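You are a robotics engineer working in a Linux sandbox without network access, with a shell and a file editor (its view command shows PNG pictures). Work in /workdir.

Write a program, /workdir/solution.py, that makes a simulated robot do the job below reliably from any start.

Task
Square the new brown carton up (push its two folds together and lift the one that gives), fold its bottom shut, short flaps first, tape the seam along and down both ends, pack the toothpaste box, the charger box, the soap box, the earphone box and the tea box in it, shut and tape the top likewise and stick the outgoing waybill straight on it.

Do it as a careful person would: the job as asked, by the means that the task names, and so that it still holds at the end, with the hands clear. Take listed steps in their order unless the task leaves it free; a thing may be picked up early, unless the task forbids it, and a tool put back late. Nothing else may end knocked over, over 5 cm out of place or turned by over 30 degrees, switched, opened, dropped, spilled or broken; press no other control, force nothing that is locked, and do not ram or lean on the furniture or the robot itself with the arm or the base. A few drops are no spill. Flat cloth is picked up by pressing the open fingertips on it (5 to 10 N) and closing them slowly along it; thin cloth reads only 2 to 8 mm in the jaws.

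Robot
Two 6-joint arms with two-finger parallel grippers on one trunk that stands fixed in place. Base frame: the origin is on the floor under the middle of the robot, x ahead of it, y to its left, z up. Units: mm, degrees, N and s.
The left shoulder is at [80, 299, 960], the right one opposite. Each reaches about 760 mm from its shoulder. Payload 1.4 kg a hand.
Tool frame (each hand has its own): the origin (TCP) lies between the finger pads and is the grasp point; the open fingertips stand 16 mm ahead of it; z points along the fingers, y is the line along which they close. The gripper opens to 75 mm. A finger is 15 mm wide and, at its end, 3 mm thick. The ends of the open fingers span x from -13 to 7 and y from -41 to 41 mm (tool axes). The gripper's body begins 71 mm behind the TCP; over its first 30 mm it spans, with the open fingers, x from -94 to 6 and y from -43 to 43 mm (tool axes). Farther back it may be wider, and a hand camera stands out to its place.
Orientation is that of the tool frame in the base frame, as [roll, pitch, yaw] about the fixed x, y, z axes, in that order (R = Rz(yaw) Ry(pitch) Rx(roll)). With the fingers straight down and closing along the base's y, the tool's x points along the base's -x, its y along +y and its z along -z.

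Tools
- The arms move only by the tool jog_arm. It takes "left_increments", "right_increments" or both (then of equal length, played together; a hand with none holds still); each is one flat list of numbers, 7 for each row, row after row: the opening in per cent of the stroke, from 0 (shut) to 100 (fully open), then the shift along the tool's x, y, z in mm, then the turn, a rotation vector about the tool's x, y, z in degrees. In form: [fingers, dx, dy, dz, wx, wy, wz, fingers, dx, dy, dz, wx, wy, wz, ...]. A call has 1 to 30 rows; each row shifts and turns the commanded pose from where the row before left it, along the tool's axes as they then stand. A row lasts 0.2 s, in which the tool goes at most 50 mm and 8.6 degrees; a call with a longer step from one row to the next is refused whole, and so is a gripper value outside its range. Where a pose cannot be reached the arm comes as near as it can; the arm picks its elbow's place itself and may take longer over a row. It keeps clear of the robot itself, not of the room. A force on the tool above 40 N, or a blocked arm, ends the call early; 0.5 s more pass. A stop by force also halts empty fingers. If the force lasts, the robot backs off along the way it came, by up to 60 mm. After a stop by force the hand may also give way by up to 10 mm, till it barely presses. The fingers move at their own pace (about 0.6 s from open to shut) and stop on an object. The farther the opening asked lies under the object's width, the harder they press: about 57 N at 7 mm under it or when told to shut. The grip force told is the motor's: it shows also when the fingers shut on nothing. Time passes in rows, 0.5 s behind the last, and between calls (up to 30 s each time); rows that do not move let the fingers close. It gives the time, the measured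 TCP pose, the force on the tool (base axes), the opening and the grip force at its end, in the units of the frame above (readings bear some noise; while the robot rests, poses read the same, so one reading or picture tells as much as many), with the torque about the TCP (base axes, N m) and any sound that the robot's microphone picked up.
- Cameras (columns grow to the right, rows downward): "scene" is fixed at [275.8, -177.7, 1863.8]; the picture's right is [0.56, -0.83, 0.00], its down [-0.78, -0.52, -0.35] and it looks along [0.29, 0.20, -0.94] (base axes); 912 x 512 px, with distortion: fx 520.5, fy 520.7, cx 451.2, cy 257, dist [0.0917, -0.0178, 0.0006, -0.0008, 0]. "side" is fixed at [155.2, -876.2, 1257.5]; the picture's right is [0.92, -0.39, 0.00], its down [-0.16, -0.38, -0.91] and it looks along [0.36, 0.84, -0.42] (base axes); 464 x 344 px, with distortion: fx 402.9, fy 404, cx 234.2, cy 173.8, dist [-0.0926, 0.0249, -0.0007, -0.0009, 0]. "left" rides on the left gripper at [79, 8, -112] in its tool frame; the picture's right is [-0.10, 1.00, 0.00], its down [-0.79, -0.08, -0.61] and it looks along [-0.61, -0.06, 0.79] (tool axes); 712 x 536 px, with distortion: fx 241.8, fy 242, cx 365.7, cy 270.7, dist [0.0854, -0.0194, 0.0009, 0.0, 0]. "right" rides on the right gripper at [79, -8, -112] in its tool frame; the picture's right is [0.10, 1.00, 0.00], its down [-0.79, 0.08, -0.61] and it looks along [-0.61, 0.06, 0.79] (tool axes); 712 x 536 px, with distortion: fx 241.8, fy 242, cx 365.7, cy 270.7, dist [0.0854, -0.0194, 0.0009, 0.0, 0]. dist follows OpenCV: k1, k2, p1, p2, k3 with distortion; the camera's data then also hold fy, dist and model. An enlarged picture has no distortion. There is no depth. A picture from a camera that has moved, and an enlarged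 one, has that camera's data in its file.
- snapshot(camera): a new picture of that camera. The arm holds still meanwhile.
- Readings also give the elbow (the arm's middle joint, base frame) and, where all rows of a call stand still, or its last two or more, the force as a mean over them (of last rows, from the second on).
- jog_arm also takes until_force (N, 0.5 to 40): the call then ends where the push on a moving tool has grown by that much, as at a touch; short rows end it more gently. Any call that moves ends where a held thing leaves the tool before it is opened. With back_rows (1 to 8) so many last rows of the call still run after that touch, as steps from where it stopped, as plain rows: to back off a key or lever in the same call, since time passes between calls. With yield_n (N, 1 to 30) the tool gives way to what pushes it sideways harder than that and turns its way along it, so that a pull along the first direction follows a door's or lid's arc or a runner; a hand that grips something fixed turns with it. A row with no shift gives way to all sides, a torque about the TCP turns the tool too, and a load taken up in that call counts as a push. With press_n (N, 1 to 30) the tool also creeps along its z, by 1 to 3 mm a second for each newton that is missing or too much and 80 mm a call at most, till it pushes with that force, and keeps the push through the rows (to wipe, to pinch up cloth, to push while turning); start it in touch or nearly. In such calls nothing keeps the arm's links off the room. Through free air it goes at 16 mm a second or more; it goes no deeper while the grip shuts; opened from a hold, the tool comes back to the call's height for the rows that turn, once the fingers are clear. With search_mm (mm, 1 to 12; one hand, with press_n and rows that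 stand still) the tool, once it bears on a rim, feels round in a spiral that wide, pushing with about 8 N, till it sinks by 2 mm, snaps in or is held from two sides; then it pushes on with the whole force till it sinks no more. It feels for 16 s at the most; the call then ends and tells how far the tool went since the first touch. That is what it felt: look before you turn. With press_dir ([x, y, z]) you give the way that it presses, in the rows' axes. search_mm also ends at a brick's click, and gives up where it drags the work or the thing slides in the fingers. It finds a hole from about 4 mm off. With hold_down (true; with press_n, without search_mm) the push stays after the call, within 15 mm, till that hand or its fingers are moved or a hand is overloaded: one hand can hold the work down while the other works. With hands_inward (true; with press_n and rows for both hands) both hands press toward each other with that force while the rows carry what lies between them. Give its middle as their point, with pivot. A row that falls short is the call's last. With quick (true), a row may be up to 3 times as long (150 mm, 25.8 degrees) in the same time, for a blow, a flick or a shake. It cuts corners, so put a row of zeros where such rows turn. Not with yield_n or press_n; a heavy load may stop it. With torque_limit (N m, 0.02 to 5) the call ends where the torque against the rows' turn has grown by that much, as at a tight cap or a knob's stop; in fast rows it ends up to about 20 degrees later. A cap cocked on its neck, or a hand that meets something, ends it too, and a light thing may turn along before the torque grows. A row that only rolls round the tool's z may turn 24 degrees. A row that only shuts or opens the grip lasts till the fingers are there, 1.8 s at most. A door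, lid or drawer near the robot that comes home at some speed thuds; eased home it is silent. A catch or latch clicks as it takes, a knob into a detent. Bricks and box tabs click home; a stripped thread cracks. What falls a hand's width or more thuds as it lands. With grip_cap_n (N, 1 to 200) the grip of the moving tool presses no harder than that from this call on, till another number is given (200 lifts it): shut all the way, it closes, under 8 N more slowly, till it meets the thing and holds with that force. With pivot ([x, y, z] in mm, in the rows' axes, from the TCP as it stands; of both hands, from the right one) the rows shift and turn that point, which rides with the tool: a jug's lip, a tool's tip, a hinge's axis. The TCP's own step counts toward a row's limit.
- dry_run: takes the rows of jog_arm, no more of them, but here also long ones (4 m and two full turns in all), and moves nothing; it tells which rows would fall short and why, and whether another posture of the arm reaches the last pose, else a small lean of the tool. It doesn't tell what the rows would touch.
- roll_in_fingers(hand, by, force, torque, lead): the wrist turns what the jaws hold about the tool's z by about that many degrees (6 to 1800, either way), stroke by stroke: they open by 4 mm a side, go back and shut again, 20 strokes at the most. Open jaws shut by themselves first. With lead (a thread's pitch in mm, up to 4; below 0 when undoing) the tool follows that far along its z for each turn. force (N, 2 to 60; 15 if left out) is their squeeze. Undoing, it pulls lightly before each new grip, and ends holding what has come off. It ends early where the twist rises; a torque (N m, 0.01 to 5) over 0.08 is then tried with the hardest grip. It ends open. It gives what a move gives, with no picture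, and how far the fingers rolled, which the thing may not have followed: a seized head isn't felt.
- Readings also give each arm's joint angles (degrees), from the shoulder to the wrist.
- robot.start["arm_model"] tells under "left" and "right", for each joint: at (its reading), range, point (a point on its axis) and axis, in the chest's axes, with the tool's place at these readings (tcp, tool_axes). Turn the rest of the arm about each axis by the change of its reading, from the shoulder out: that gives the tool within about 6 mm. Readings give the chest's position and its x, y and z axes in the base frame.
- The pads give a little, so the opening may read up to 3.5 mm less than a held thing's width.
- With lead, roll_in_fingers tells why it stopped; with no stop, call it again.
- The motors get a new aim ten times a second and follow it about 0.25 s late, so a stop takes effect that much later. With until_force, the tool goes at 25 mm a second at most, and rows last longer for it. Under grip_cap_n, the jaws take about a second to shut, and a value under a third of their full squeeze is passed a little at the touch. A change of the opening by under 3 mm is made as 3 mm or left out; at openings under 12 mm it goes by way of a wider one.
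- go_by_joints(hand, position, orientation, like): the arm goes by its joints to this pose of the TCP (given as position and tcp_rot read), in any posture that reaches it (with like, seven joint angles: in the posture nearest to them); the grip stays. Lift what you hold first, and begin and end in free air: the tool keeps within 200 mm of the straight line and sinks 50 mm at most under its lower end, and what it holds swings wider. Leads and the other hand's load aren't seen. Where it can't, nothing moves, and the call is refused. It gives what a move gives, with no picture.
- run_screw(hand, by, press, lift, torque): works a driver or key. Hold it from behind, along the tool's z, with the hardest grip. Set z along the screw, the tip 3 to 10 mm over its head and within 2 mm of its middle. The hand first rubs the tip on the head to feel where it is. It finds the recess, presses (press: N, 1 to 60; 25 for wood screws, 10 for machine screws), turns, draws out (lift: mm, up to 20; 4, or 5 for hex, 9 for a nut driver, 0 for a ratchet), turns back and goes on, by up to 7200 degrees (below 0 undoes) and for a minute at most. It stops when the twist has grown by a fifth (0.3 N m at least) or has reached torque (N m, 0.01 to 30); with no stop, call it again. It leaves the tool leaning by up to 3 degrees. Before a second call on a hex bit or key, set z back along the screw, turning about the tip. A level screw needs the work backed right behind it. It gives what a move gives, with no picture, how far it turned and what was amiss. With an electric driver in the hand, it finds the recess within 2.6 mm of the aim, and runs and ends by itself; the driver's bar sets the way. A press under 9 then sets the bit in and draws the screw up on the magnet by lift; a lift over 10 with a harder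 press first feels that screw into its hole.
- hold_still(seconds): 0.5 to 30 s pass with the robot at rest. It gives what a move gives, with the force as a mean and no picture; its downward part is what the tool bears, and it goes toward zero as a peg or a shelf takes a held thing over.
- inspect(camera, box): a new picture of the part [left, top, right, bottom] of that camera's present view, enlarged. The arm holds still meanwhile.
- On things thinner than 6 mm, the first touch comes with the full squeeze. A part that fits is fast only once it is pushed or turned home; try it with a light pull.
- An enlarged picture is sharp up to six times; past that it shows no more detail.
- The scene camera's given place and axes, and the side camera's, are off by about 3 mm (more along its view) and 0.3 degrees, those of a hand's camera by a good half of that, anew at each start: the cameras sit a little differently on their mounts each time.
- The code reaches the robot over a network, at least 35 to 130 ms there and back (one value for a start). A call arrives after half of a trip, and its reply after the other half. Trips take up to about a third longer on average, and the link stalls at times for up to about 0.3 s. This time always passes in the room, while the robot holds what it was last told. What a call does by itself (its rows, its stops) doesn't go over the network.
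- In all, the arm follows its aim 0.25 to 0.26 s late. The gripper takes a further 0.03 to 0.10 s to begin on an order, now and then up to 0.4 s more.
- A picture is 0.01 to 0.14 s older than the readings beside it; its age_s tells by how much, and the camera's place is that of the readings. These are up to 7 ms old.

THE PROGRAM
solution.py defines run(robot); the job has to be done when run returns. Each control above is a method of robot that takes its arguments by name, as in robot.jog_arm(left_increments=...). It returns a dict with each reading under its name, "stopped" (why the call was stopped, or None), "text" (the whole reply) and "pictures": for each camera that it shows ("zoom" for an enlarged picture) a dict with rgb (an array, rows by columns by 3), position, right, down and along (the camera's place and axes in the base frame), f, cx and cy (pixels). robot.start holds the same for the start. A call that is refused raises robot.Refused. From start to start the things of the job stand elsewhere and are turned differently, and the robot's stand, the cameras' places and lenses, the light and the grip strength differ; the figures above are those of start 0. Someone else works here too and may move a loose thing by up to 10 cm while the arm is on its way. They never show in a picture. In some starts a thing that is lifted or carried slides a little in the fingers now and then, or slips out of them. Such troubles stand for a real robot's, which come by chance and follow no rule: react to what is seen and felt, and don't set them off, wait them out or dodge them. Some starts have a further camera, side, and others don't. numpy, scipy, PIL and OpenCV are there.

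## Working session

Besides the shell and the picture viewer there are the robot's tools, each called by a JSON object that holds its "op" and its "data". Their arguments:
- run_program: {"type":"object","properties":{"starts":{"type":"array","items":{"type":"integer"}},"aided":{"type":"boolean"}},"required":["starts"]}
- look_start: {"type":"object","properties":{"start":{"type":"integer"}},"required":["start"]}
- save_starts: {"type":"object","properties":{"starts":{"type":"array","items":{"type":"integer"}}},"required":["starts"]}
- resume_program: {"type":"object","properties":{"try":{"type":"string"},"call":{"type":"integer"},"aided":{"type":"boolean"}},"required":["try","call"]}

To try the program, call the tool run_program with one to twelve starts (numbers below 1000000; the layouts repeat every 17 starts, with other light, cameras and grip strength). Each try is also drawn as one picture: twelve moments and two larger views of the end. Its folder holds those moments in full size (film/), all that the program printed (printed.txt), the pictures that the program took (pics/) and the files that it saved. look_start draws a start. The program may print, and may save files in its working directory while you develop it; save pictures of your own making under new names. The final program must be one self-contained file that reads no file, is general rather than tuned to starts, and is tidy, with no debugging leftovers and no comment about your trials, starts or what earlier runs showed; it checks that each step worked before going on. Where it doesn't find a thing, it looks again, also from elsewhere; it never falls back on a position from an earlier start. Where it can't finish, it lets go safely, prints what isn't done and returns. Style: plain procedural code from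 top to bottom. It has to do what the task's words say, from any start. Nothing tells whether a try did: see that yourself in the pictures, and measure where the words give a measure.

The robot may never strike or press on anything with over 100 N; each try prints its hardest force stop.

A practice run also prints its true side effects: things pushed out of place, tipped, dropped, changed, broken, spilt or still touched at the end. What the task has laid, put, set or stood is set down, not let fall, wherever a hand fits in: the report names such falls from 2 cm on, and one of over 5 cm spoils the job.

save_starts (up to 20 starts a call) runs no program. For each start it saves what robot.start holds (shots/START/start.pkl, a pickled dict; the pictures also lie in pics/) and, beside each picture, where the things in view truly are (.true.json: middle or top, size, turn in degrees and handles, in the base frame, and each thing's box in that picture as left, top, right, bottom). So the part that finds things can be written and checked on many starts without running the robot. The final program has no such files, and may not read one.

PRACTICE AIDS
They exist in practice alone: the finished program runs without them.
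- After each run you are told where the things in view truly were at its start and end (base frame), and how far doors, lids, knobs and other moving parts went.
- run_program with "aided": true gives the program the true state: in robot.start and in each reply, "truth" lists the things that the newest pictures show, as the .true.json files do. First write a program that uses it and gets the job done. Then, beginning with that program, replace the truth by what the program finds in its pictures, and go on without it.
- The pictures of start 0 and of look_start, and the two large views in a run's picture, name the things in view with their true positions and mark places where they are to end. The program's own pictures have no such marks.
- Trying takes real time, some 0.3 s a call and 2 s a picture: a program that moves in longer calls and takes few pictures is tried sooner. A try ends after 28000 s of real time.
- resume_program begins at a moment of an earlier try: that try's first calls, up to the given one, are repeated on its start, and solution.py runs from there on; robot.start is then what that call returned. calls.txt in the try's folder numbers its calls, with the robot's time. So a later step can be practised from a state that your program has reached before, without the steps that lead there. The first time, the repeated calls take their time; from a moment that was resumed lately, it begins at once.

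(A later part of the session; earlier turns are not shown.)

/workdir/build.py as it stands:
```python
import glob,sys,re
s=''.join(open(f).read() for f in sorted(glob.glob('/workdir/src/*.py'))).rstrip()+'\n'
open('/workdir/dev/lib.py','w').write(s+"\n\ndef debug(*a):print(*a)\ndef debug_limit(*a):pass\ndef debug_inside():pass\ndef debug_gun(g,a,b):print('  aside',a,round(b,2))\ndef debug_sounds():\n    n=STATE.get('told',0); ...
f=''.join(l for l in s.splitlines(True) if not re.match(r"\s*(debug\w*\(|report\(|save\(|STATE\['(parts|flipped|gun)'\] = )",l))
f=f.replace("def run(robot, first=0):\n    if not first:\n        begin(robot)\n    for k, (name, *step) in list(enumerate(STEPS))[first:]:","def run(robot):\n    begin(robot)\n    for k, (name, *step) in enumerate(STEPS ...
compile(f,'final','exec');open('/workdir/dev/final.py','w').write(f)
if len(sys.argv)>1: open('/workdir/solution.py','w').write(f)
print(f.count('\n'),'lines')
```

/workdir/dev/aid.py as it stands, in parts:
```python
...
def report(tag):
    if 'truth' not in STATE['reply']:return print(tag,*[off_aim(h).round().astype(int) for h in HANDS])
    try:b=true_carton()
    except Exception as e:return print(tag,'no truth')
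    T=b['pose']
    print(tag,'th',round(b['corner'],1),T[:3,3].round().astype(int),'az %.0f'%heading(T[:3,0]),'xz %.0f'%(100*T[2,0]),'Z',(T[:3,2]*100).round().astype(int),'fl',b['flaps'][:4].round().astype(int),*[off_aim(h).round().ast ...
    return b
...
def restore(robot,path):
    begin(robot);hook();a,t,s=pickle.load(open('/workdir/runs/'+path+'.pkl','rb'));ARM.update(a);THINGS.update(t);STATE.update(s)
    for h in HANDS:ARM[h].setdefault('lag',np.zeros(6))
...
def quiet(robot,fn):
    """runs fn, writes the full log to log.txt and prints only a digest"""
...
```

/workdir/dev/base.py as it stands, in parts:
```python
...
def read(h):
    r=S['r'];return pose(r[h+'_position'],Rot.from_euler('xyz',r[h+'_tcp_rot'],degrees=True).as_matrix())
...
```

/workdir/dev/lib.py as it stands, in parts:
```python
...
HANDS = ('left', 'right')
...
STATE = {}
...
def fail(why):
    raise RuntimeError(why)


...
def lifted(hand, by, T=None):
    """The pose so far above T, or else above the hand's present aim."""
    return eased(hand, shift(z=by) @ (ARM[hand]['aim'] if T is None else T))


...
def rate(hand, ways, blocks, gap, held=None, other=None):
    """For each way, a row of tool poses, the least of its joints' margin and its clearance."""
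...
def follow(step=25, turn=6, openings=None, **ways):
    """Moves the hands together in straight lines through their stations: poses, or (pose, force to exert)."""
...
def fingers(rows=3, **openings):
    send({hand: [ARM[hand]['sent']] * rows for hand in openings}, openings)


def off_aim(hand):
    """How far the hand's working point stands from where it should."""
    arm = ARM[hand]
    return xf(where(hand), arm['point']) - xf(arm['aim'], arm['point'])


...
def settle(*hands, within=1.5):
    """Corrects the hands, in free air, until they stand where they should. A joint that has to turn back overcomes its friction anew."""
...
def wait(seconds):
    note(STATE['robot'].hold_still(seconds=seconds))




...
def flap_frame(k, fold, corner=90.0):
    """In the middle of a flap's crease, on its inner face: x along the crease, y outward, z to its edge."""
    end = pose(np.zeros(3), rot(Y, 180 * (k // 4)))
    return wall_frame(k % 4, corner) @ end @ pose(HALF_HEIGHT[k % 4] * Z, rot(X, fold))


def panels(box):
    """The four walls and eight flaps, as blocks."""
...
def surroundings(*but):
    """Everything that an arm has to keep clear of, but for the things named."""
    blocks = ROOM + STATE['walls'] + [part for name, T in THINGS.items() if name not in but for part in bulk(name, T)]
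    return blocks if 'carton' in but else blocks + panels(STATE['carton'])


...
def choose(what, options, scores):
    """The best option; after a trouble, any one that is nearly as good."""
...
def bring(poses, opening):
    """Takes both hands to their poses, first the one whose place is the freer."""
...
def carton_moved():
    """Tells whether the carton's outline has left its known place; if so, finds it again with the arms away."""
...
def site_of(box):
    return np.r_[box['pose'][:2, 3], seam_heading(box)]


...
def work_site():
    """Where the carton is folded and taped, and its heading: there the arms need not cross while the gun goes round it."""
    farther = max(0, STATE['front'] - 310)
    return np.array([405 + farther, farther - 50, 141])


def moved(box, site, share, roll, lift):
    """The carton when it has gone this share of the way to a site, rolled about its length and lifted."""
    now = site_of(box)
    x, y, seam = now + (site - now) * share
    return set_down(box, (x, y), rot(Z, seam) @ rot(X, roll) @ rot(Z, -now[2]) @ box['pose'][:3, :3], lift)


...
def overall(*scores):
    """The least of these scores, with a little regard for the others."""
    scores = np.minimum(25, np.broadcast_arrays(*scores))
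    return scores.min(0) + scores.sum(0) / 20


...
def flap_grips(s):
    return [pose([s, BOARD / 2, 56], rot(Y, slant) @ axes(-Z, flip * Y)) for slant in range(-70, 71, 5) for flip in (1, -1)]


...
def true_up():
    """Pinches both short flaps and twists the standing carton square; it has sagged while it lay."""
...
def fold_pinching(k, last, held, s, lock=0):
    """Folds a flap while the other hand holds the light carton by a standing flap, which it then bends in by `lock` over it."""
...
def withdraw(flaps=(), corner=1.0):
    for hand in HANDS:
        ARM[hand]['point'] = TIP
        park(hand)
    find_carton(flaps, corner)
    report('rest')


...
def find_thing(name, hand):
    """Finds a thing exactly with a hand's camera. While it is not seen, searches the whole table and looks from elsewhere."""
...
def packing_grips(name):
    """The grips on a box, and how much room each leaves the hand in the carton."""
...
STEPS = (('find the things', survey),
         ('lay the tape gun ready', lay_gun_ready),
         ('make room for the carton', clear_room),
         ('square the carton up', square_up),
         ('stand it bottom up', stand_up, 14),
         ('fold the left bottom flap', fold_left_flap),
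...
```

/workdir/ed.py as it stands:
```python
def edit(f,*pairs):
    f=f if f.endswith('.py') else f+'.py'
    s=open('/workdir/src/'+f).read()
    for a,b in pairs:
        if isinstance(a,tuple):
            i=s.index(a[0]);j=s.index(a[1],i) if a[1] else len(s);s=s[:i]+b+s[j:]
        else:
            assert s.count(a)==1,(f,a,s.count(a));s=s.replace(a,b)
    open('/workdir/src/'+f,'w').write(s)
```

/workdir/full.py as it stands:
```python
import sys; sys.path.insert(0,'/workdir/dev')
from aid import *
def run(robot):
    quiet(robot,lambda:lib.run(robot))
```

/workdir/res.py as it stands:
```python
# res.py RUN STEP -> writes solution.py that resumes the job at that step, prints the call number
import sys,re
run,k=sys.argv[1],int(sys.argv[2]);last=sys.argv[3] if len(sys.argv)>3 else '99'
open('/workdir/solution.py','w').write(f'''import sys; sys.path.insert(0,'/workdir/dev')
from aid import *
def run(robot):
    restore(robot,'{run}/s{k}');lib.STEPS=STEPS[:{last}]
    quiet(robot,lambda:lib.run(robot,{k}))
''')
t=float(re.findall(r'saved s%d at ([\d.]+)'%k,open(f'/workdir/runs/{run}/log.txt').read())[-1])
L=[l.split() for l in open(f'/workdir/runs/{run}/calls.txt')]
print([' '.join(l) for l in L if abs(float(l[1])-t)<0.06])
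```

```bash
cd /workdir && cat > e1.py <<'EOF'
from ed import edit
edit('i_pick',("""        if height < 48 and off_aim(hand)[2] > 8:
            return False
        if height != 20:
            settle(hand)
""","""        if off_aim(hand)[2] <= 8 or STATE['reply'][hand + '_contact_force'][2] < 7:
            settle(hand, within=9 if height == 20 else 1.5)
        if height < 48 and off_aim(hand)[2] > 8:
            return False
        if height != 20:
"""))
edit('h_flaps',(("def true_up():","def fold_pinching("),'''def true_up(within):
    """Pinches both short flaps of the standing carton, twists it square if it has sagged, and slides it to the work site if it has strayed."""
    for _ in range(3):
        box, ways = STATE['carton'], {}
        sagged, strayed = box['corner'] < 85.5, np.abs(site_of(box) - work_site()) @ [1, 1, 2] > within
        if not sagged and not strayed:
            return
        goal = moved(box, work_site(), 1.15 * strayed, 0, 0)['pose']
        stations = ((box['pose'], box['corner']), (box['pose'], 102 if sagged else 90), (goal, 90))
        for k, hand in enumerate(HANDS):
            tries = np.array([[T @ flap_frame(k, 0, corner) @ grip for T, corner in stations] for grip in flap_grips(0)])
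            tries = np.concatenate([lifted(hand, 45, tries[:, :1]), tries, lifted(hand, 45, tries[:, 2:])], 1)
            scores = overall(rate(hand, tries, surroundings('carton'), 45), rate(hand, tries[:, :2], panels(box)[6:8], 45), 5 + 20 * tries[:, 1, 2, 2] ** 2)
            ways[hand] = choose('pinch a short flap', tries, scores)
        bring({hand: way[0] for hand, way in ways.items()}, 60)
        if carton_moved():
            continue
        follow(12, **{hand: way[1] for hand, way in ways.items()})
        settle(*HANDS)
        fingers(5, left=0, right=0)
        report('pinched')
        for k in (2, 3):
            follow(8, 3, **{hand: way[k] for hand, way in ways.items()})
            report('twisted')
            wait(5 if k == 2 and sagged else 0.5)
        fingers(4, left=40, right=40)
        follow(15, **{hand: way[4] for hand, way in ways.items()})
        STATE['carton'] = {**box, 'pose': goal, 'corner': 88}
        withdraw(corner=6)
    if STATE['carton']['corner'] < 83:
        fail('the carton does not stay square')


'''),("        true_up()\n","        true_up(60)\n"))
edit('k_pack',("    grips, scores = packing_grips(name)\n    find_thing(name, 'left')\n    if np.min","    true_up(40)\n    grips, scores = packing_grips(name)\n    find_thing(name, 'left')\n    if np.min"))
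EOF
python e1.py && python build.py && python res.py 129_start84 16 17; cat > solution.py <<'EOF'
import sys; sys.path.insert(0,'/workdir/dev')
from aid import *
def run(robot):
    restore(robot,'129_start84/s15');lib.STEPS=STEPS[:17]
    lib.work_site=lambda:np.array([395,-15,135])
    quiet(robot,lambda:lib.run(robot,15))
EOF
python - <<'EOF'
import re
t=float(re.findall(r'saved s15 at ([\d.]+)',open('/workdir/runs/129_start84/log.txt').read())[-1])
print([l for l in open('/workdir/runs/129_start84/calls.txt') if abs(float(l.split()[1])-t)<0.06])
EOF
```

```text
2451 lines
['1421 1849.0 s jog_arm']
['1225 1599.0 s jog_arm\n']
```

{"op": "resume_program", "data": {"try": "129_start84", "call": 1225, "aided": true}}

```text
start 84: the program ran to its end; ended at 1844 s after 199 calls; force stops 0; side effects: none; picture: runs/130_start84/film.png
truly, at the start (base frame, mm): new brown carton middle [500.0, 110.0, 752.0], turned -90.0 degrees; toothpaste box middle [378.0, 442.0, 767.0], turned -103.0 degrees; new brown carton inside top [455.0, 110.0, 828.0], turned -90.0 degrees; charger box middle [420.0, 312.0, 767.0], turned 28.0 degrees; soap box middle [568.0, 400.0, 765.0], turned 120.0 degrees; earphone box middle [683.0, 219.0, 764.0], turned 124.0 degrees; tea box middle [666.0, 398.0, 770.0], turned -55.0 degrees; outgoing waybill middle [490.0, -405.0, 825.0], turned -90.0 degrees; new brown carton back bottom flap middle [411.0, -40.0, 761.0], turned to 0.0 degrees (shut 90.0, open 0.0); new brown carton right bottom flap middle [415.0, -75.0, 754.0], turned to -0.0 degrees (shut 90.0, open 0.0); new brown carton left bottom flap middle [415.0, 145.0, 758.0], turned to 0.0 degrees (shut 90.0, open 0.0); new brown carton front bottom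 flap middle [411.0, 110.0, 752.0], turned to 0.0 degrees (shut 90.0, open 0.0); new brown carton left wall middle [500.0, 145.0, 758.0], turned to 2.0 degrees (shut 90.0, open 0.0); new brown carton back wall middle [500.0, -40.0, 761.0], turned to 178.0 degrees (shut 90.0, open 0.0); new brown carton right wall middle [500.0, -75.0, 754.0], turned to 2.0 degrees (shut 90.0, open 0.0); door lever middle [189.0, 572.0, 1021.0], turned to -0.0 degrees (shut 0.0, open 40.0)
truly, at the end (base frame, mm): new brown carton middle [451.0, 49.0, 802.0], turned -47.0 degrees; toothpaste box middle [434.0, 9.0, 774.0], turned 132.0 degrees; new brown carton inside top [395.0, -3.0, 758.0], turned -47.0 degrees; charger box middle [372.0, -19.0, 773.0], turned -45.0 degrees; soap box middle [427.0, -68.0, 788.0], turned -45.0 degrees; earphone box middle [427.0, -74.0, 818.0], turned 134.0 degrees; tea box middle [431.0, 5.0, 811.0], turned 134.0 degrees; outgoing waybill middle [490.0, -405.0, 825.0], turned -90.0 degrees; door lever middle [189.0, 572.0, 1021.0], turned to -0.0 degrees (shut 0.0, open 40.0); new brown carton back top flap middle [342.0, -58.0, 892.0], turned to 0.8 degrees (shut 90.0, open 0.0); new brown carton left wall middle [320.0, 78.0, 803.0], turned to 88.3 degrees (shut 90.0, open 0.0); new brown carton left top flap middle [347.0, 50.0, 848.0], turned to 91.6 degrees (shut 90.0, open 0.0); blue tape gun middle [431.0, -317.0, 779.0], turned 49.0 degrees; new brown carton back wall middle [341.0, -58.0, 803.0], turned to 91.7 degrees (shut 90.0, open 0.0); new brown carton right top flap middle [470.0, -84.0, 887.0], turned to 5.3 degrees (shut 90.0, open 0.0); new brown carton front top flap middle [451.0, 49.0, 891.0], turned to -0.1 degrees (shut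 90.0, open 0.0)
truly, parts that move: new brown carton back bottom flap turns from 90 (shut) to 0 (open) degrees: 0 at the start, -11.5 to 90.4 on the way, 89.9 at the end; new brown carton right bottom flap turns from 90 (shut) to 0 (open) degrees: -0 at the start, -0.3 to 142.9 on the way, 89.7 at the end; new brown carton left bottom flap turns from 90 (shut) to 0 (open) degrees: 0 at the start, 0 to 151.1 on the way, 89.7 at the end; new brown carton front bottom flap turns from 90 (shut) to 0 (open) degrees: 0 at the start, -0.2 to 90.4 on the way, 89.9 at the end; new brown carton left wall turns from 90 (shut) to 0 (open) degrees: 2 at the start, 2 to 135 on the way, 88.3 at the end; new brown carton back wall turns from 90 (shut) to 0 (open) degrees: 178 at the start, 45 to 178 on the way, 91.7 at the end; new brown carton right wall turns from 90 (shut) to 0 (open) degrees: 2 at the start, 2 to 135 on the way, 88.3 at the end; door lever turns from 0 (shut) to 40 (open) degrees: -0 at the start, -0 to -0 on the way, -0 at the end
STEP 16 fold the left top flap | cuts 0 retries 0 | Done.
```

```bash
cd /workdir && cut -c1-190 runs/130_start84/log.txt | grep -v "^flap\|alike" | head -70
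```

```text
STEP 15 pack the tea box
pinch a short flap 29 29
pinch a short flap 27 35
  outline 160 0.87
pinched th 91.8 [433 -72 803] az 144 xz -0 Z [  0   0 100] fl [1 0 1 0] [-2 -1  0] [ 2  0 -1] give 2 5
twisted th 91.8 [434 -71 803] az 143 xz 0 Z [  0   0 100] fl [1 0 1 0] [-1  0  0] [ 2  0 -1] give 8 3
twisted th 91.8 [395  -9 803] az 134 xz 0 Z [  0   0 100] fl [-1  1  1  0] [ 6 -5 -2] [ 8 -5  0] give 13 7
  found [396. -10.] 134.2 89.1 [ 0.  0.  0.  0. 90. 90. 90. 90.] 0.9
rest th 91.8 [395 -10 802] az 134 xz -0 Z [  0   0 100] fl [-1  1  1  0] [ 5  3 -8] [-1  3  1] give 12 6
  near tea box 0.66 [2. 1.] -2
  near tea box 0.67 [-1.  0.] 1
drag a box 68 7
press on a box 30 33
  near tea box 0.68 [ 2. -2.] -1
  near tea box 0.67 [ 1. -3.] 1
fetch a box 10 (0, 123)
  near tea box 0.68 [1. 3.] 0
  gap 48.7 [ 0.3 -1.   0.5]
put a box down 30 195
  near tea box 0.63 [5. 3.] 0
pack a box 12 (0, 323)
  near tea box 0.61 [1. 1.] 0
  gap 48.1 [-0.6  0.4 -1.5]
above th 91.8 [396  -9 802] az 134 xz 0 Z [  0   0 100] fl [-1  1  1  0] [-1  0  1] [-3  2  1] give 6 4
in th 91.8 [395  -9 803] az 134 xz -0 Z [  0   0 100] fl [-1  1  1  0] [-2  2  5] [-3  2  1] give 10 4
out th 91.8 [396  -9 802] az 134 xz -0 Z [  0   0 100] fl [-1  1  1  0] [ 5 -2 -5] [-3  2  1] give 15 4
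  found [396. -10.] 134.3 89.1 [ 0.  0.  0.  0. 90. 90. 90. 90.] 0.92
rest th 91.8 [395  -9 802] az 134 xz 0 Z [  0   0 100] fl [-1  1  1  0] [  4   1 -10] [-4  2  1] give 14 4
inside ('too', [-16, -37, 19], -1, 0) ('cha', [6, 28, 17], 2, 3) ('soa', [-68, 20, 33], 2, 25) ('ear', [-72, 25, 63], 0, 25) ('tea', [-17, -32, 56], 1, 0)
saved s16 at 1780.8
STEP 16 fold the left top flap
fold a flap 11 (np.int64(76), np.int64(45))
   apart [9, 26, 14]
  outline 160 0.93
pinched 2.6 th 91.8 [396  -7 803] az 133 xz -0 Z [  0   0 100] fl [-1  0  1  0] [0 0 1] [0 0 0] give 7 8
braced th 91.8 [396  -7 803] az 133 xz -0 Z [  0   0 100] fl [-1 17  1  0] [0 0 1] [ 0 -2 -1] give 7 34
  found [394.  -1.] 133.5 90.0 [90.  0.  0.  0. 90. 90. 90. 90.] 0.79
  found [393.  -2.] 133.5 90.0 [90.  0.  0.  0. 90. 90. 90. 90.] 0.79
rest th 91.7 [396  -5 802] az 133 xz -0 Z [  0   0 100] fl [92  5  1  0] [ 3 -2 -8] [-1  1  1] give 12 5
saved s17 at 1840.2
Done.
```

```bash
cd /workdir && sed -i 's/1.15 \* strayed/1.05 * strayed/' src/h_flaps.py && python build.py && cp full.py solution.py
```

```text
2451 lines
```

{"op": "run_program", "data": {"starts": [101,102,104,95,103,100,99,98], "aided": true}}

```text
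start 101: the program ran to its end; ended at 2220 s after 1857 calls; force stops 0; side effects: none; picture: runs/131_start101/film.png
truly, at the start (base frame, mm): new brown carton middle [500.0, 110.0, 752.0], turned -90.0 degrees; toothpaste box middle [378.0, 442.0, 767.0], turned -103.0 degrees; new brown carton inside top [455.0, 110.0, 828.0], turned -90.0 degrees; charger box middle [420.0, 312.0, 767.0], turned 28.0 degrees; soap box middle [568.0, 400.0, 765.0], turned 120.0 degrees; earphone box middle [683.0, 219.0, 764.0], turned 124.0 degrees; tea box middle [666.0, 398.0, 770.0], turned -55.0 degrees; outgoing waybill middle [490.0, -405.0, 825.0], turned -90.0 degrees; new brown carton back bottom flap middle [411.0, -40.0, 761.0], turned to 0.0 degrees (shut 90.0, open 0.0); new brown carton right bottom flap middle [415.0, -75.0, 754.0], turned to -0.0 degrees (shut 90.0, open 0.0); new brown carton left bottom flap middle [415.0, 145.0, 758.0], turned to 0.0 degrees (shut 90.0, open 0.0); new brown carton front bottom flap middle [411.0, 110.0, 752.0], turned to 0.0 degrees (shut 90.0, open 0.0); new brown carton back wall middle [500.0, -40.0, 761.0], turned to 178.0 degrees (shut 90.0, open 0.0); new brown carton right wall middle [500.0, -75.0, 754.0], turned to 2.0 degrees (shut 90.0, open 0.0); new brown carton left wall middle [500.0, 145.0, 758.0], turned to 2.0 degrees (shut 90.0, open 0.0); door lever middle [189.0, 572.0, 1021.0], turned to -0.0 degrees (shut 0.0, open 40.0)
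truly, at the end (base frame, mm): new brown carton middle [510.0, -9.0, 802.0], turned -129.0 degrees; outgoing waybill middle [480.0, 16.0, 856.0], turned -38.0 degrees; door lever middle [189.0, 572.0, 1021.0], turned to -0.0 degrees (shut 0.0, open 40.0); new brown carton back wall middle [388.0, 85.0, 802.0], turned to 91.7 degrees (shut 90.0, open 0.0); new brown carton back top flap middle [418.0, 61.0, 853.0], turned to 90.1 degrees (shut 90.0, open 0.0); new brown carton right wall middle [379.0, -49.0, 802.0], turned to 88.3 degrees (shut 90.0, open 0.0); new brown carton right top flap middle [402.0, -18.0, 849.0], turned to 90.0 degrees (shut 90.0, open 0.0); door middle [-100.0, 572.0, 999.0], turned to 0.0 degrees (shut 0.0, open 100.0); new brown carton left top flap middle [496.0, 95.0, 848.0], turned to 91.5 degrees (shut 90.0, open 0.0); label feeder middle [526.0, -405.0, 787.0], turned -90.0 degrees; new brown carton left wall middle [520.0, 125.0, 802.0], turned to 88.3 degrees (shut 90.0, open 0.0); blue tape gun middle [537.0, -256.0, 779.0], turned 10.0 degrees; new brown carton front top flap middle [480.0, 15.0, 853.0], turned to 90.3 degrees (shut 90.0, open 0.0)
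truly, parts that move: new brown carton back bottom flap turns from 90 (shut) to 0 (open) degrees: 0 at the start, -10.4 to 90.4 on the way, 90 at the end; new brown carton right bottom flap turns from 90 (shut) to 0 (open) degrees: -0 at the start, -0.6 to 147.4 on the way, 89.7 at the end; new brown carton left bottom flap turns from 90 (shut) to 0 (open) degrees: 0 at the start, 0 to 150.6 on the way, 89.7 at the end; new brown carton front bottom flap turns from 90 (shut) to 0 (open) degrees: 0 at the start, 0 to 90.4 on the way, 90 at the end; new brown carton back wall turns from 90 (shut) to 0 (open) degrees: 178 at the start, 45 to 178 on the way, 91.7 at the end; new brown carton right wall turns from 90 (shut) to 0 (open) degrees: 2 at the start, 2 to 135 on the way, 88.3 at the end; new brown carton left wall turns from 90 (shut) to 0 (open) degrees: 2 at the start, 2 to 107.1 on the way, 88.3 at the end; door lever turns from 0 (shut) to 40 (open) degrees: -0 at the start, -0 to -0 on the way, -0 at the end
STEP 21 lay the waybill on | cuts 0 retries 6 | Stopped: the feeder is not to be seen.

start 102: the program ran to its end; ended at 1657 s after 1454 calls; force stops 0; side effects: none; picture: runs/131_start102/film.png
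truly, at the start (base frame, mm): new brown carton middle [505.0, 99.0, 752.0], turned -68.0 degrees; toothpaste box middle [484.0, 305.0, 767.0], turned -7.0 degrees; new brown carton inside top [463.0, 82.0, 828.0], turned -68.0 degrees; charger box middle [617.0, 342.0, 767.0], turned -9.0 degrees; soap box middle [493.0, 398.0, 765.0], turned 154.0 degrees; earphone box middle [725.0, 379.0, 764.0], turned 6.0 degrees; tea box middle [676.0, 196.0, 770.0], turned 105.0 degrees; outgoing waybill middle [545.0, -448.0, 825.0], turned -69.0 degrees; new brown carton left bottom flap middle [413.0, 100.0, 758.0], turned to 0.0 degrees (shut 90.0, open 0.0); new brown carton left wall middle [492.0, 131.0, 758.0], turned to 2.0 degrees (shut 90.0, open 0.0); new brown carton front bottom flap middle [422.0, 66.0, 752.0], turned to 0.0 degrees (shut 90.0, open 0.0); new brown carton back bottom flap middle [478.0, -74.0, 761.0], turned to 0.0 degrees (shut 90.0, open 0.0); new brown carton left top flap middle [571.0, 163.0, 758.0], turned to 0.0 degrees (shut 90.0, open 0.0); new brown carton right bottom flap middle [495.0, -105.0, 754.0], turned to -0.0 degrees (shut 90.0, open 0.0); new brown carton front top flap middle [587.0, 132.0, 752.0], turned to 0.0 degrees (shut 90.0, open 0.0); new brown carton back wall middle [560.0, -41.0, 761.0], turned to 178.0 degrees (shut 90.0, open 0.0)
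truly, at the end (base frame, mm): new brown carton middle [520.0, 0.0, 802.0], turned -126.0 degrees; new brown carton inside top [457.0, 45.0, 758.0], turned -126.0 degrees; earphone box middle [398.0, 13.0, 801.0], turned 55.0 degrees; tea box middle [468.0, 3.0, 811.0], turned -125.0 degrees; outgoing waybill middle [490.0, 26.0, 855.0], turned -35.0 degrees; door lever middle [189.0, 572.0, 1021.0], turned to -0.0 degrees (shut 0.0, open 40.0); new brown carton back wall middle [395.0, 89.0, 802.0], turned to 90.3 degrees (shut 90.0, open 0.0); new brown carton back top flap middle [426.0, 67.0, 853.0], turned to 89.7 degrees (shut 90.0, open 0.0); new brown carton right wall middle [392.0, -46.0, 802.0], turned to 89.7 degrees (shut 90.0, open 0.0); new brown carton right top flap middle [414.0, -15.0, 849.0], turned to 90.0 degrees (shut 90.0, open 0.0); new brown carton left top flap middle [500.0, 104.0, 848.0], turned to 91.3 degrees (shut 90.0, open 0.0); door middle [-100.0, 572.0, 999.0], turned to 0.0 degrees (shut 0.0, open 100.0); new brown carton left wall middle [522.0, 135.0, 802.0], turned to 89.7 degrees (shut 90.0, open 0.0); new brown carton right bottom flap middle [414.0, -15.0, 755.0], turned to 89.7 degrees (shut 90.0, open 0.0); new brown carton front top flap middle [489.0, 22.0, 853.0], turned to 90.3 degrees (shut 90.0, open 0.0); blue tape gun middle [556.0, -256.0, 779.0], turned 9.0 degrees
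truly, parts that move: new brown carton left bottom flap turns from 90 (shut) to 0 (open) degrees: 0 at the start, 0 to 151.2 on the way, 89.7 at the end; new brown carton left wall turns from 90 (shut) to 0 (open) degrees: 2 at the start, 2 to 106.7 on the way, 89.7 at the end; new brown carton front bottom flap turns from 90 (shut) to 0 (open) degrees: 0 at the start, -0.2 to 90.5 on the way, 90 at the end; new brown carton back bottom flap turns from 90 (shut) to 0 (open) degrees: 0 at the start, -11.9 to 90.4 on the way, 90 at the end; new brown carton left top flap turns from 90 (shut) to 0 (open) degrees: 0 at the start, 0 to 150.7 on the way, 91.3 at the end; new brown carton right bottom flap turns from 90 (shut) to 0 (open) degrees: -0 at the start, -0.5 to 149.5 on the way, 89.7 at the end; new brown carton front top flap turns from 90 (shut) to 0 (open) degrees: 0 at the start, -9.8 to 90.3 on the way, 90.3 at the end; new brown carton back wall turns from 90 (shut) to 0 (open) degrees: 178 at the start, 45 to 178 on the way, 90.3 at the end
STEP 22 rub the waybill down | cuts 0 retries 1 | Done.

start 104: the program ran to its end; ended at 1819 s after 1458 calls; force stops 0; side effects: none; picture: runs/131_start104/film.png
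truly, at the start (base frame, mm): toothpaste box middle [387.0, 363.0, 767.0], turned 108.0 degrees; new brown carton inside top [465.0, 152.0, 828.0], turned -91.0 degrees; charger box middle [661.0, 464.0, 767.0], turned -62.0 degrees; soap box middle [537.0, 459.0, 765.0], turned -123.0 degrees; earphone box middle [710.0, 148.0, 764.0], turned 177.0 degrees; tea box middle [566.0, 330.0, 770.0], turned 38.0 degrees; outgoing waybill middle [380.0, -389.0, 825.0], turned -87.0 degrees; new brown carton back bottom flap middle [417.0, 3.0, 761.0], turned to 0.0 degrees (shut 90.0, open 0.0); new brown carton right bottom flap middle [420.0, -32.0, 754.0], turned to -0.0 degrees (shut 90.0, open 0.0); new brown carton left bottom flap middle [425.0, 188.0, 758.0], turned to 0.0 degrees (shut 90.0, open 0.0); new brown carton front bottom flap middle [421.0, 153.0, 752.0], turned to 0.0 degrees (shut 90.0, open 0.0); new brown carton back wall middle [506.0, 1.0, 761.0], turned to 178.0 degrees (shut 90.0, open 0.0); new brown carton right wall middle [505.0, -35.0, 754.0], turned to 2.0 degrees (shut 90.0, open 0.0); new brown carton left wall middle [510.0, 186.0, 758.0], turned to 2.0 degrees (shut 90.0, open 0.0); door lever middle [189.0, 622.0, 1021.0], turned to -0.0 degrees (shut 0.0, open 40.0); new brown carton back top flap middle [595.0, -2.0, 761.0], turned to 0.0 degrees (shut 90.0, open 0.0)
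truly, at the end (base frame, mm): new brown carton middle [520.0, -13.0, 802.0], turned -129.0 degrees; new brown carton inside top [460.0, 35.0, 758.0], turned -129.0 degrees; earphone box middle [403.0, 9.0, 801.0], turned -128.0 degrees; outgoing waybill middle [487.0, 10.0, 855.0], turned -39.0 degrees; door lever middle [189.0, 622.0, 1021.0], turned to -0.0 degrees (shut 0.0, open 40.0); label feeder middle [416.0, -387.0, 787.0], turned -87.0 degrees; new brown carton back wall middle [400.0, 83.0, 802.0], turned to 90.5 degrees (shut 90.0, open 0.0); new brown carton back top flap middle [430.0, 59.0, 853.0], turned to 89.6 degrees (shut 90.0, open 0.0); new brown carton right wall middle [389.0, -52.0, 802.0], turned to 89.5 degrees (shut 90.0, open 0.0); new brown carton right top flap middle [413.0, -22.0, 849.0], turned to 90.0 degrees (shut 90.0, open 0.0); new brown carton left top flap middle [507.0, 92.0, 849.0], turned to 90.0 degrees (shut 90.0, open 0.0); new brown carton back bottom flap middle [430.0, 59.0, 752.0], turned to 90.0 degrees (shut 90.0, open 0.0); new brown carton left wall middle [531.0, 121.0, 802.0], turned to 89.5 degrees (shut 90.0, open 0.0); new brown carton right bottom flap middle [413.0, -22.0, 755.0], turned to 89.7 degrees (shut 90.0, open 0.0); new brown carton front top flap middle [490.0, 11.0, 853.0], turned to 90.3 degrees (shut 90.0, open 0.0); door middle [-100.0, 622.0, 999.0], turned to 0.0 degrees (shut 0.0, open 100.0)
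truly, parts that move: new brown carton back bottom flap turns from 90 (shut) to 0 (open) degrees: 0 at the start, -11.1 to 90.4 on the way, 90 at the end; new brown carton right bottom flap turns from 90 (shut) to 0 (open) degrees: -0 at the start, -0 to 144.3 on the way, 89.7 at the end; new brown carton left bottom flap turns from 90 (shut) to 0 (open) degrees: 0 at the start, 0 to 150.8 on the way, 89.7 at the end; new brown carton front bottom flap turns from 90 (shut) to 0 (open) degrees: 0 at the start, 0 to 90.4 on the way, 90 at the end; new brown carton back wall turns from 90 (shut) to 0 (open) degrees: 178 at the start, 45 to 178 on the way, 90.5 at the end; new brown carton right wall turns from 90 (shut) to 0 (open) degrees: 2 at the start, 2 to 135 on the way, 89.5 at the end; new brown carton left wall turns from 90 (shut) to 0 (open) degrees: 2 at the start, 2 to 109.3 on the way, 89.5 at the end; door lever turns from 0 (shut) to 40 (open) degrees: -0 at the start, -0 to -0 on the way, -0 at the end
STEP 22 rub the waybill down | cuts 0 retries 2 | Done.

start 95: the program ran to its end; ended at 686 s after 544 calls; force stops 0; side effects: none; picture: runs/131_start95/film.png
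truly, at the start (base frame, mm): new brown carton middle [478.0, 118.0, 752.0], turned -89.0 degrees; toothpaste box middle [331.0, 329.0, 767.0], turned -89.0 degrees; new brown carton inside top [433.0, 118.0, 828.0], turned -89.0 degrees; charger box middle [673.0, 205.0, 767.0], turned 64.0 degrees; soap box middle [715.0, 365.0, 765.0], turned 126.0 degrees; earphone box middle [451.0, 366.0, 764.0], turned -98.0 degrees; tea box middle [541.0, 412.0, 770.0], turned -83.0 degrees; outgoing waybill middle [457.0, -440.0, 825.0], turned -91.0 degrees; new brown carton back bottom flap middle [391.0, -33.0, 761.0], turned to 0.0 degrees (shut 90.0, open 0.0); new brown carton right bottom flap middle [395.0, -68.0, 754.0], turned to -0.0 degrees (shut 90.0, open 0.0); new brown carton left bottom flap middle [392.0, 152.0, 758.0], turned to 0.0 degrees (shut 90.0, open 0.0); new brown carton front bottom flap middle [389.0, 117.0, 752.0], turned to 0.0 degrees (shut 90.0, open 0.0); new brown carton back wall middle [480.0, -31.0, 761.0], turned to 178.0 degrees (shut 90.0, open 0.0); new brown carton right wall middle [480.0, -67.0, 754.0], turned to 2.0 degrees (shut 90.0, open 0.0); door lever middle [139.0, 572.0, 1021.0], turned to -0.0 degrees (shut 0.0, open 40.0); new brown carton left wall middle [477.0, 154.0, 758.0], turned to 2.0 degrees (shut 90.0, open 0.0)
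truly, at the end (base frame, mm): new brown carton middle [302.0, -17.0, 876.0], turned -11.0 degrees; toothpaste box middle [358.0, 397.0, 767.0], turned 91.0 degrees; new brown carton inside top [316.0, 59.0, 921.0], turned -11.0 degrees; charger box middle [673.0, 205.0, 767.0], turned 64.0 degrees; soap box middle [715.0, 365.0, 765.0], turned 126.0 degrees; earphone box middle [451.0, 366.0, 764.0], turned -98.0 degrees; tea box middle [541.0, 412.0, 770.0], turned -83.0 degrees; outgoing waybill middle [457.0, -440.0, 825.0], turned -91.0 degrees; new brown carton back bottom flap middle [332.0, 103.0, 950.0], turned to 53.1 degrees (shut 90.0, open 0.0); new brown carton left bottom flap middle [247.0, 71.0, 923.0], turned to 90.2 degrees (shut 90.0, open 0.0); new brown carton back wall middle [338.0, 133.0, 876.0], turned to 92.6 degrees (shut 90.0, open 0.0); new brown carton left wall middle [210.0, 80.0, 876.0], turned to 87.4 degrees (shut 90.0, open 0.0); door lever middle [139.0, 572.0, 1021.0], turned to -0.0 degrees (shut 0.0, open 40.0); new brown carton left top flap middle [211.0, 80.0, 792.0], turned to 1.0 degrees (shut 90.0, open 0.0); new brown carton back top flap middle [338.0, 132.0, 788.0], turned to 0.4 degrees (shut 90.0, open 0.0); new brown carton front bottom flap middle [307.0, 13.0, 950.0], turned to 53.3 degrees (shut 90.0, open 0.0)
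truly, parts that move: new brown carton back bottom flap turns from 90 (shut) to 0 (open) degrees: 0 at the start, -10.8 to 90.4 on the way, 53.1 at the end; new brown carton right bottom flap turns from 90 (shut) to 0 (open) degrees: -0 at the start, -0.3 to 150.8 on the way, 91.2 at the end; new brown carton left bottom flap turns from 90 (shut) to 0 (open) degrees: 0 at the start, 0 to 151 on the way, 90.2 at the end; new brown carton front bottom flap turns from 90 (shut) to 0 (open) degrees: 0 at the start, 0 to 90.4 on the way, 53.3 at the end; new brown carton back wall turns from 90 (shut) to 0 (open) degrees: 178 at the start, 45 to 178 on the way, 92.6 at the end; new brown carton right wall turns from 90 (shut) to 0 (open) degrees: 2 at the start, 2 to 135 on the way, 87.4 at the end; door lever turns from 0 (shut) to 40 (open) degrees: -0 at the start, -0 to -0 on the way, -0 at the end; new brown carton left wall turns from 90 (shut) to 0 (open) degrees: 2 at the start, 2 to 108.5 on the way, 87.4 at the end
STEP 8 tape the bottom | cuts 1 retries 4 | Stopped: no room to hold the gun.

start 103: the program ran to its end; ended at 656 s after 508 calls; force stops 1, the hardest at 40 N; side effects: none; picture: runs/131_start103/film.png
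truly, at the start (base frame, mm): toothpaste box middle [337.0, 377.0, 767.0], turned -102.0 degrees; new brown carton inside top [498.0, 149.0, 828.0], turned -103.0 degrees; charger box middle [432.0, 334.0, 767.0], turned -159.0 degrees; soap box middle [501.0, 439.0, 765.0], turned 71.0 degrees; earphone box middle [554.0, 339.0, 764.0], turned 0.0 degrees; tea box middle [604.0, 479.0, 770.0], turned -55.0 degrees; outgoing waybill middle [537.0, -392.0, 825.0], turned -95.0 degrees; new brown carton back bottom flap middle [422.0, 13.0, 761.0], turned to 0.0 degrees (shut 90.0, open 0.0); new brown carton right bottom flap middle [418.0, -22.0, 754.0], turned to -0.0 degrees (shut 90.0, open 0.0); new brown carton left bottom flap middle [467.0, 192.0, 758.0], turned to 0.0 degrees (shut 90.0, open 0.0); new brown carton front bottom flap middle [455.0, 159.0, 752.0], turned to 0.0 degrees (shut 90.0, open 0.0); new brown carton right wall middle [501.0, -41.0, 754.0], turned to 2.0 degrees (shut 90.0, open 0.0); new brown carton back wall middle [509.0, -7.0, 761.0], turned to 178.0 degrees (shut 90.0, open 0.0); door lever middle [139.0, 622.0, 1021.0], turned to -0.0 degrees (shut 0.0, open 40.0); new brown carton left wall middle [549.0, 174.0, 758.0], turned to 2.0 degrees (shut 90.0, open 0.0); new brown carton back top flap middle [596.0, -26.0, 761.0], turned to 0.0 degrees (shut 90.0, open 0.0)
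truly, at the end (base frame, mm): new brown carton middle [302.0, 109.0, 876.0], turned 7.0 degrees; toothpaste box middle [337.0, 377.0, 767.0], turned -102.0 degrees; new brown carton inside top [292.0, 185.0, 921.0], turned 7.0 degrees; charger box middle [432.0, 334.0, 767.0], turned -159.0 degrees; soap box middle [501.0, 439.0, 765.0], turned 71.0 degrees; earphone box middle [554.0, 339.0, 764.0], turned 0.0 degrees; tea box middle [604.0, 479.0, 770.0], turned -55.0 degrees; outgoing waybill middle [537.0, -392.0, 825.0], turned -95.0 degrees; new brown carton back bottom flap middle [292.0, 233.0, 951.0], turned to 51.5 degrees (shut 90.0, open 0.0); new brown carton left bottom flap middle [222.0, 175.0, 922.0], turned to 91.1 degrees (shut 90.0, open 0.0); new brown carton back wall middle [289.0, 262.0, 876.0], turned to 92.6 degrees (shut 90.0, open 0.0); new brown carton left wall middle [184.0, 171.0, 876.0], turned to 87.4 degrees (shut 90.0, open 0.0); new brown carton front bottom flap middle [298.0, 140.0, 950.0], turned to 53.1 degrees (shut 90.0, open 0.0); new brown carton right bottom flap middle [368.0, 197.0, 923.0], turned to 90.0 degrees (shut 90.0, open 0.0); new brown carton back top flap middle [289.0, 262.0, 788.0], turned to 0.8 degrees (shut 90.0, open 0.0); new brown carton left top flap middle [185.0, 172.0, 792.0], turned to 1.0 degrees (shut 90.0, open 0.0)
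truly, parts that move: new brown carton back bottom flap turns from 90 (shut) to 0 (open) degrees: 0 at the start, -11.2 to 90.4 on the way, 51.5 at the end; new brown carton right bottom flap turns from 90 (shut) to 0 (open) degrees: -0 at the start, -0 to 148.8 on the way, 90 at the end; new brown carton left bottom flap turns from 90 (shut) to 0 (open) degrees: 0 at the start, 0 to 150 on the way, 91.1 at the end; new brown carton front bottom flap turns from 90 (shut) to 0 (open) degrees: 0 at the start, 0 to 90.4 on the way, 53.1 at the end; new brown carton right wall turns from 90 (shut) to 0 (open) degrees: 2 at the start, 2 to 135 on the way, 88.2 at the end; new brown carton back wall turns from 90 (shut) to 0 (open) degrees: 178 at the start, 45 to 178 on the way, 92.6 at the end; door lever turns from 0 (shut) to 40 (open) degrees: -0 at the start, -0 to -0 on the way, -0 at the end; new brown carton left wall turns from 90 (shut) to 0 (open) degrees: 2 at the start, 2 to 109.9 on the way, 87.4 at the end
STEP 8 tape the bottom | cuts 1 retries 4 | Stopped: the right arm cannot reach [ 373. -353.  860.].

start 100: the program ran to its end; ended at 1750 s after 1464 calls; force stops 0; side effects: none; picture: runs/131_start100/film.png
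truly, at the start (base frame, mm): new brown carton middle [382.0, 56.0, 752.0], turned -83.0 degrees; toothpaste box middle [326.0, 326.0, 767.0], turned -137.0 degrees; new brown carton inside top [338.0, 51.0, 828.0], turned -83.0 degrees; charger box middle [459.0, 268.0, 767.0], turned 134.0 degrees; soap box middle [463.0, 440.0, 765.0], turned 146.0 degrees; earphone box middle [587.0, 210.0, 764.0], turned -173.0 degrees; tea box middle [592.0, 393.0, 770.0], turned 4.0 degrees; outgoing waybill middle [456.0, -478.0, 825.0], turned -85.0 degrees; new brown carton back bottom flap middle [311.0, -103.0, 761.0], turned to 0.0 degrees (shut 90.0, open 0.0); new brown carton right bottom flap middle [319.0, -137.0, 754.0], turned to -0.0 degrees (shut 90.0, open 0.0); new brown carton front bottom flap middle [294.0, 46.0, 752.0], turned to 0.0 degrees (shut 90.0, open 0.0); new brown carton back wall middle [400.0, -93.0, 761.0], turned to 178.0 degrees (shut 90.0, open 0.0); new brown carton left bottom flap middle [294.0, 81.0, 758.0], turned to 0.0 degrees (shut 90.0, open 0.0); new brown carton right wall middle [404.0, -128.0, 754.0], turned to 2.0 degrees (shut 90.0, open 0.0); new brown carton left wall middle [378.0, 91.0, 758.0], turned to 2.0 degrees (shut 90.0, open 0.0); new brown carton left top flap middle [463.0, 101.0, 758.0], turned to 0.0 degrees (shut 90.0, open 0.0)
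truly, at the end (base frame, mm): new brown carton middle [464.0, -13.0, 802.0], turned -137.0 degrees; toothpaste box middle [426.0, 3.0, 774.0], turned 43.0 degrees; earphone box middle [347.0, 24.0, 801.0], turned 44.0 degrees; outgoing waybill middle [438.0, 16.0, 855.0], turned -46.0 degrees; door lever middle [89.0, 522.0, 1021.0], turned to -0.0 degrees (shut 0.0, open 40.0); new brown carton back wall middle [360.0, 100.0, 802.0], turned to 89.5 degrees (shut 90.0, open 0.0); new brown carton back top flap middle [386.0, 72.0, 853.0], turned to 89.6 degrees (shut 90.0, open 0.0); blue tape gun middle [439.0, -283.0, 779.0], turned 16.0 degrees; new brown carton right wall middle [330.0, -33.0, 802.0], turned to 90.5 degrees (shut 90.0, open 0.0); new brown carton right top flap middle [359.0, -7.0, 849.0], turned to 90.0 degrees (shut 90.0, open 0.0); new brown carton left top flap middle [465.0, 94.0, 849.0], turned to 90.0 degrees (shut 90.0, open 0.0); new brown carton back bottom flap middle [386.0, 72.0, 752.0], turned to 90.0 degrees (shut 90.0, open 0.0); new brown carton left wall middle [493.0, 120.0, 802.0], turned to 90.5 degrees (shut 90.0, open 0.0); new brown carton front top flap middle [438.0, 15.0, 853.0], turned to 90.3 degrees (shut 90.0, open 0.0); label feeder middle [492.0, -475.0, 787.0], turned -85.0 degrees; new brown carton right bottom flap middle [359.0, -7.0, 755.0], turned to 89.7 degrees (shut 90.0, open 0.0)
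truly, parts that move: new brown carton back bottom flap turns from 90 (shut) to 0 (open) degrees: 0 at the start, -11.2 to 90.4 on the way, 90 at the end; new brown carton right bottom flap turns from 90 (shut) to 0 (open) degrees: -0 at the start, -0.5 to 145.8 on the way, 89.7 at the end; new brown carton front bottom flap turns from 90 (shut) to 0 (open) degrees: 0 at the start, 0 to 90.4 on the way, 90 at the end; new brown carton back wall turns from 90 (shut) to 0 (open) degrees: 178 at the start, 45 to 178 on the way, 89.5 at the end; new brown carton left bottom flap turns from 90 (shut) to 0 (open) degrees: 0 at the start, -0.5 to 149.8 on the way, 89.7 at the end; new brown carton right wall turns from 90 (shut) to 0 (open) degrees: 2 at the start, 2 to 135 on the way, 90.5 at the end; new brown carton left wall turns from 90 (shut) to 0 (open) degrees: 2 at the start, 2 to 109.7 on the way, 90.5 at the end; new brown carton left top flap turns from 90 (shut) to 0 (open) degrees: 0 at the start, -1.3 to 138.7 on the way, 90 at the end
STEP 22 rub the waybill down | cuts 1 retries 2 | Done.

start 99: the program ran to its end; ended at 1761 s after 1507 calls; force stops 0; side effects: none; picture: runs/131_start99/film.png
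truly, at the start (base frame, mm): new brown carton middle [400.0, 110.0, 752.0], turned -90.0 degrees; toothpaste box middle [300.0, 350.0, 767.0], turned -87.0 degrees; new brown carton inside top [355.0, 110.0, 828.0], turned -90.0 degrees; charger box middle [580.0, 115.0, 767.0], turned 153.0 degrees; soap box middle [403.0, 390.0, 765.0], turned 5.0 degrees; earphone box middle [608.0, 253.0, 764.0], turned -71.0 degrees; tea box middle [545.0, 479.0, 770.0], turned 30.0 degrees; outgoing waybill middle [390.0, -405.0, 825.0], turned -90.0 degrees; new brown carton back bottom flap middle [311.0, -40.0, 761.0], turned to 0.0 degrees (shut 90.0, open 0.0); new brown carton right bottom flap middle [315.0, -75.0, 754.0], turned to -0.0 degrees (shut 90.0, open 0.0); new brown carton back wall middle [400.0, -40.0, 761.0], turned to 178.0 degrees (shut 90.0, open 0.0); new brown carton left bottom flap middle [315.0, 145.0, 758.0], turned to 0.0 degrees (shut 90.0, open 0.0); new brown carton right wall middle [400.0, -75.0, 754.0], turned to 2.0 degrees (shut 90.0, open 0.0); new brown carton front bottom flap middle [311.0, 110.0, 752.0], turned to 0.0 degrees (shut 90.0, open 0.0); new brown carton left wall middle [400.0, 145.0, 758.0], turned to 2.0 degrees (shut 90.0, open 0.0); new brown carton back top flap middle [489.0, -40.0, 761.0], turned to 0.0 degrees (shut 90.0, open 0.0)
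truly, at the end (base frame, mm): new brown carton middle [460.0, -9.0, 802.0], turned -126.0 degrees; earphone box middle [336.0, 3.0, 801.0], turned -125.0 degrees; outgoing waybill middle [426.0, 12.0, 855.0], turned -35.0 degrees; door lever middle [89.0, 572.0, 1021.0], turned to -0.0 degrees (shut 0.0, open 40.0); new brown carton back wall middle [333.0, 77.0, 802.0], turned to 91.8 degrees (shut 90.0, open 0.0); new brown carton back top flap middle [364.0, 55.0, 853.0], turned to 89.6 degrees (shut 90.0, open 0.0); label feeder middle [426.0, -405.0, 787.0], turned -90.0 degrees; blue tape gun middle [427.0, -255.0, 779.0], turned 9.0 degrees; new brown carton right wall middle [331.0, -56.0, 802.0], turned to 88.2 degrees (shut 90.0, open 0.0); new brown carton right top flap middle [353.0, -25.0, 849.0], turned to 90.0 degrees (shut 90.0, open 0.0); new brown carton left top flap middle [441.0, 93.0, 848.0], turned to 91.5 degrees (shut 90.0, open 0.0); new brown carton left wall middle [462.0, 125.0, 802.0], turned to 88.2 degrees (shut 90.0, open 0.0); new brown carton back bottom flap middle [364.0, 55.0, 752.0], turned to 90.0 degrees (shut 90.0, open 0.0); new brown carton front top flap middle [429.0, 13.0, 853.0], turned to 90.3 degrees (shut 90.0, open 0.0); new brown carton right bottom flap middle [353.0, -25.0, 755.0], turned to 89.7 degrees (shut 90.0, open 0.0); new brown carton front bottom flap middle [429.0, 13.0, 752.0], turned to 90.0 degrees (shut 90.0, open 0.0)
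truly, parts that move: new brown carton back bottom flap turns from 90 (shut) to 0 (open) degrees: 0 at the start, -9.6 to 90.4 on the way, 90 at the end; new brown carton right bottom flap turns from 90 (shut) to 0 (open) degrees: -0 at the start, -0 to 145.2 on the way, 89.7 at the end; new brown carton back wall turns from 90 (shut) to 0 (open) degrees: 178 at the start, 45 to 178 on the way, 91.8 at the end; new brown carton left bottom flap turns from 90 (shut) to 0 (open) degrees: 0 at the start, 0 to 149 on the way, 89.7 at the end; new brown carton right wall turns from 90 (shut) to 0 (open) degrees: 2 at the start, 2 to 135 on the way, 88.2 at the end; new brown carton front bottom flap turns from 90 (shut) to 0 (open) degrees: 0 at the start, -0.1 to 90.4 on the way, 90 at the end; new brown carton left wall turns from 90 (shut) to 0 (open) degrees: 2 at the start, 2 to 113.6 on the way, 88.2 at the end; new brown carton back top flap turns from 90 (shut) to 0 (open) degrees: 0 at the start, -6.6 to 90.4 on the way, 89.6 at the end
STEP 22 rub the waybill down | cuts 0 retries 4 | Done.

start 98: the program ran to its end; ended at 1851 s after 1499 calls; force stops 0; side effects: none; picture: runs/131_start98/film.png
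truly, at the start (base frame, mm): new brown carton middle [381.0, 122.0, 752.0], turned -77.0 degrees; toothpaste box middle [364.0, 427.0, 767.0], turned -64.0 degrees; new brown carton inside top [338.0, 112.0, 828.0], turned -77.0 degrees; charger box middle [571.0, 468.0, 767.0], turned -26.0 degrees; soap box middle [629.0, 335.0, 765.0], turned -42.0 degrees; earphone box middle [556.0, 224.0, 764.0], turned 77.0 degrees; tea box middle [671.0, 159.0, 770.0], turned -74.0 degrees; outgoing waybill middle [379.0, -427.0, 825.0], turned -78.0 degrees; new brown carton back bottom flap middle [329.0, -44.0, 761.0], turned to 0.0 degrees (shut 90.0, open 0.0); new brown carton right bottom flap middle [341.0, -77.0, 754.0], turned to -0.0 degrees (shut 90.0, open 0.0); new brown carton back wall middle [415.0, -24.0, 761.0], turned to 178.0 degrees (shut 90.0, open 0.0); new brown carton front bottom flap middle [295.0, 102.0, 752.0], turned to 0.0 degrees (shut 90.0, open 0.0); new brown carton right wall middle [423.0, -58.0, 754.0], turned to 2.0 degrees (shut 90.0, open 0.0); new brown carton left bottom flap middle [291.0, 137.0, 758.0], turned to 0.0 degrees (shut 90.0, open 0.0); new brown carton left wall middle [373.0, 156.0, 758.0], turned to 2.0 degrees (shut 90.0, open 0.0); new brown carton left top flap middle [456.0, 176.0, 758.0], turned to 0.0 degrees (shut 90.0, open 0.0)
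truly, at the end (base frame, mm): new brown carton middle [472.0, -25.0, 802.0], turned -134.0 degrees; earphone box middle [351.0, 14.0, 801.0], turned -133.0 degrees; tea box middle [422.0, -3.0, 811.0], turned 44.0 degrees; outgoing waybill middle [444.0, 1.0, 855.0], turned -44.0 degrees; door lever middle [139.0, 572.0, 1021.0], turned to -0.0 degrees (shut 0.0, open 40.0); label feeder middle [415.0, -419.0, 787.0], turned -78.0 degrees; new brown carton back wall middle [360.0, 80.0, 802.0], turned to 91.2 degrees (shut 90.0, open 0.0); new brown carton back top flap middle [387.0, 53.0, 853.0], turned to 89.7 degrees (shut 90.0, open 0.0); new brown carton right wall middle [338.0, -53.0, 802.0], turned to 88.8 degrees (shut 90.0, open 0.0); new brown carton right top flap middle [364.0, -25.0, 849.0], turned to 90.0 degrees (shut 90.0, open 0.0); new brown carton left top flap middle [468.0, 80.0, 849.0], turned to 90.2 degrees (shut 90.0, open 0.0); new brown carton left wall middle [494.0, 108.0, 802.0], turned to 88.8 degrees (shut 90.0, open 0.0); blue tape gun middle [511.0, -262.0, 779.0], turned -2.0 degrees; new brown carton right bottom flap middle [364.0, -25.0, 755.0], turned to 89.7 degrees (shut 90.0, open 0.0); new brown carton front top flap middle [445.0, 2.0, 853.0], turned to 90.3 degrees (shut 90.0, open 0.0); door middle [-150.0, 572.0, 999.0], turned to 0.0 degrees (shut 0.0, open 100.0)
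truly, parts that move: new brown carton back bottom flap turns from 90 (shut) to 0 (open) degrees: 0 at the start, -11 to 90.3 on the way, 90 at the end; new brown carton right bottom flap turns from 90 (shut) to 0 (open) degrees: -0 at the start, -0.4 to 145.3 on the way, 89.7 at the end; new brown carton back wall turns from 90 (shut) to 0 (open) degrees: 178 at the start, 45 to 178 on the way, 91.2 at the end; new brown carton front bottom flap turns from 90 (shut) to 0 (open) degrees: 0 at the start, -0.2 to 90.3 on the way, 90 at the end; new brown carton right wall turns from 90 (shut) to 0 (open) degrees: 2 at the start, 2 to 135 on the way, 88.8 at the end; new brown carton left bottom flap turns from 90 (shut) to 0 (open) degrees: 0 at the start, -0.8 to 150 on the way, 89.7 at the end; new brown carton left wall turns from 90 (shut) to 0 (open) degrees: 2 at the start, 2 to 108.9 on the way, 88.8 at the end; new brown carton left top flap turns from 90 (shut) to 0 (open) degrees: 0 at the start, -1.5 to 149.2 on the way, 90.2 at the end
STEP 22 rub the waybill down | cuts 0 retries 1 | Done.
```

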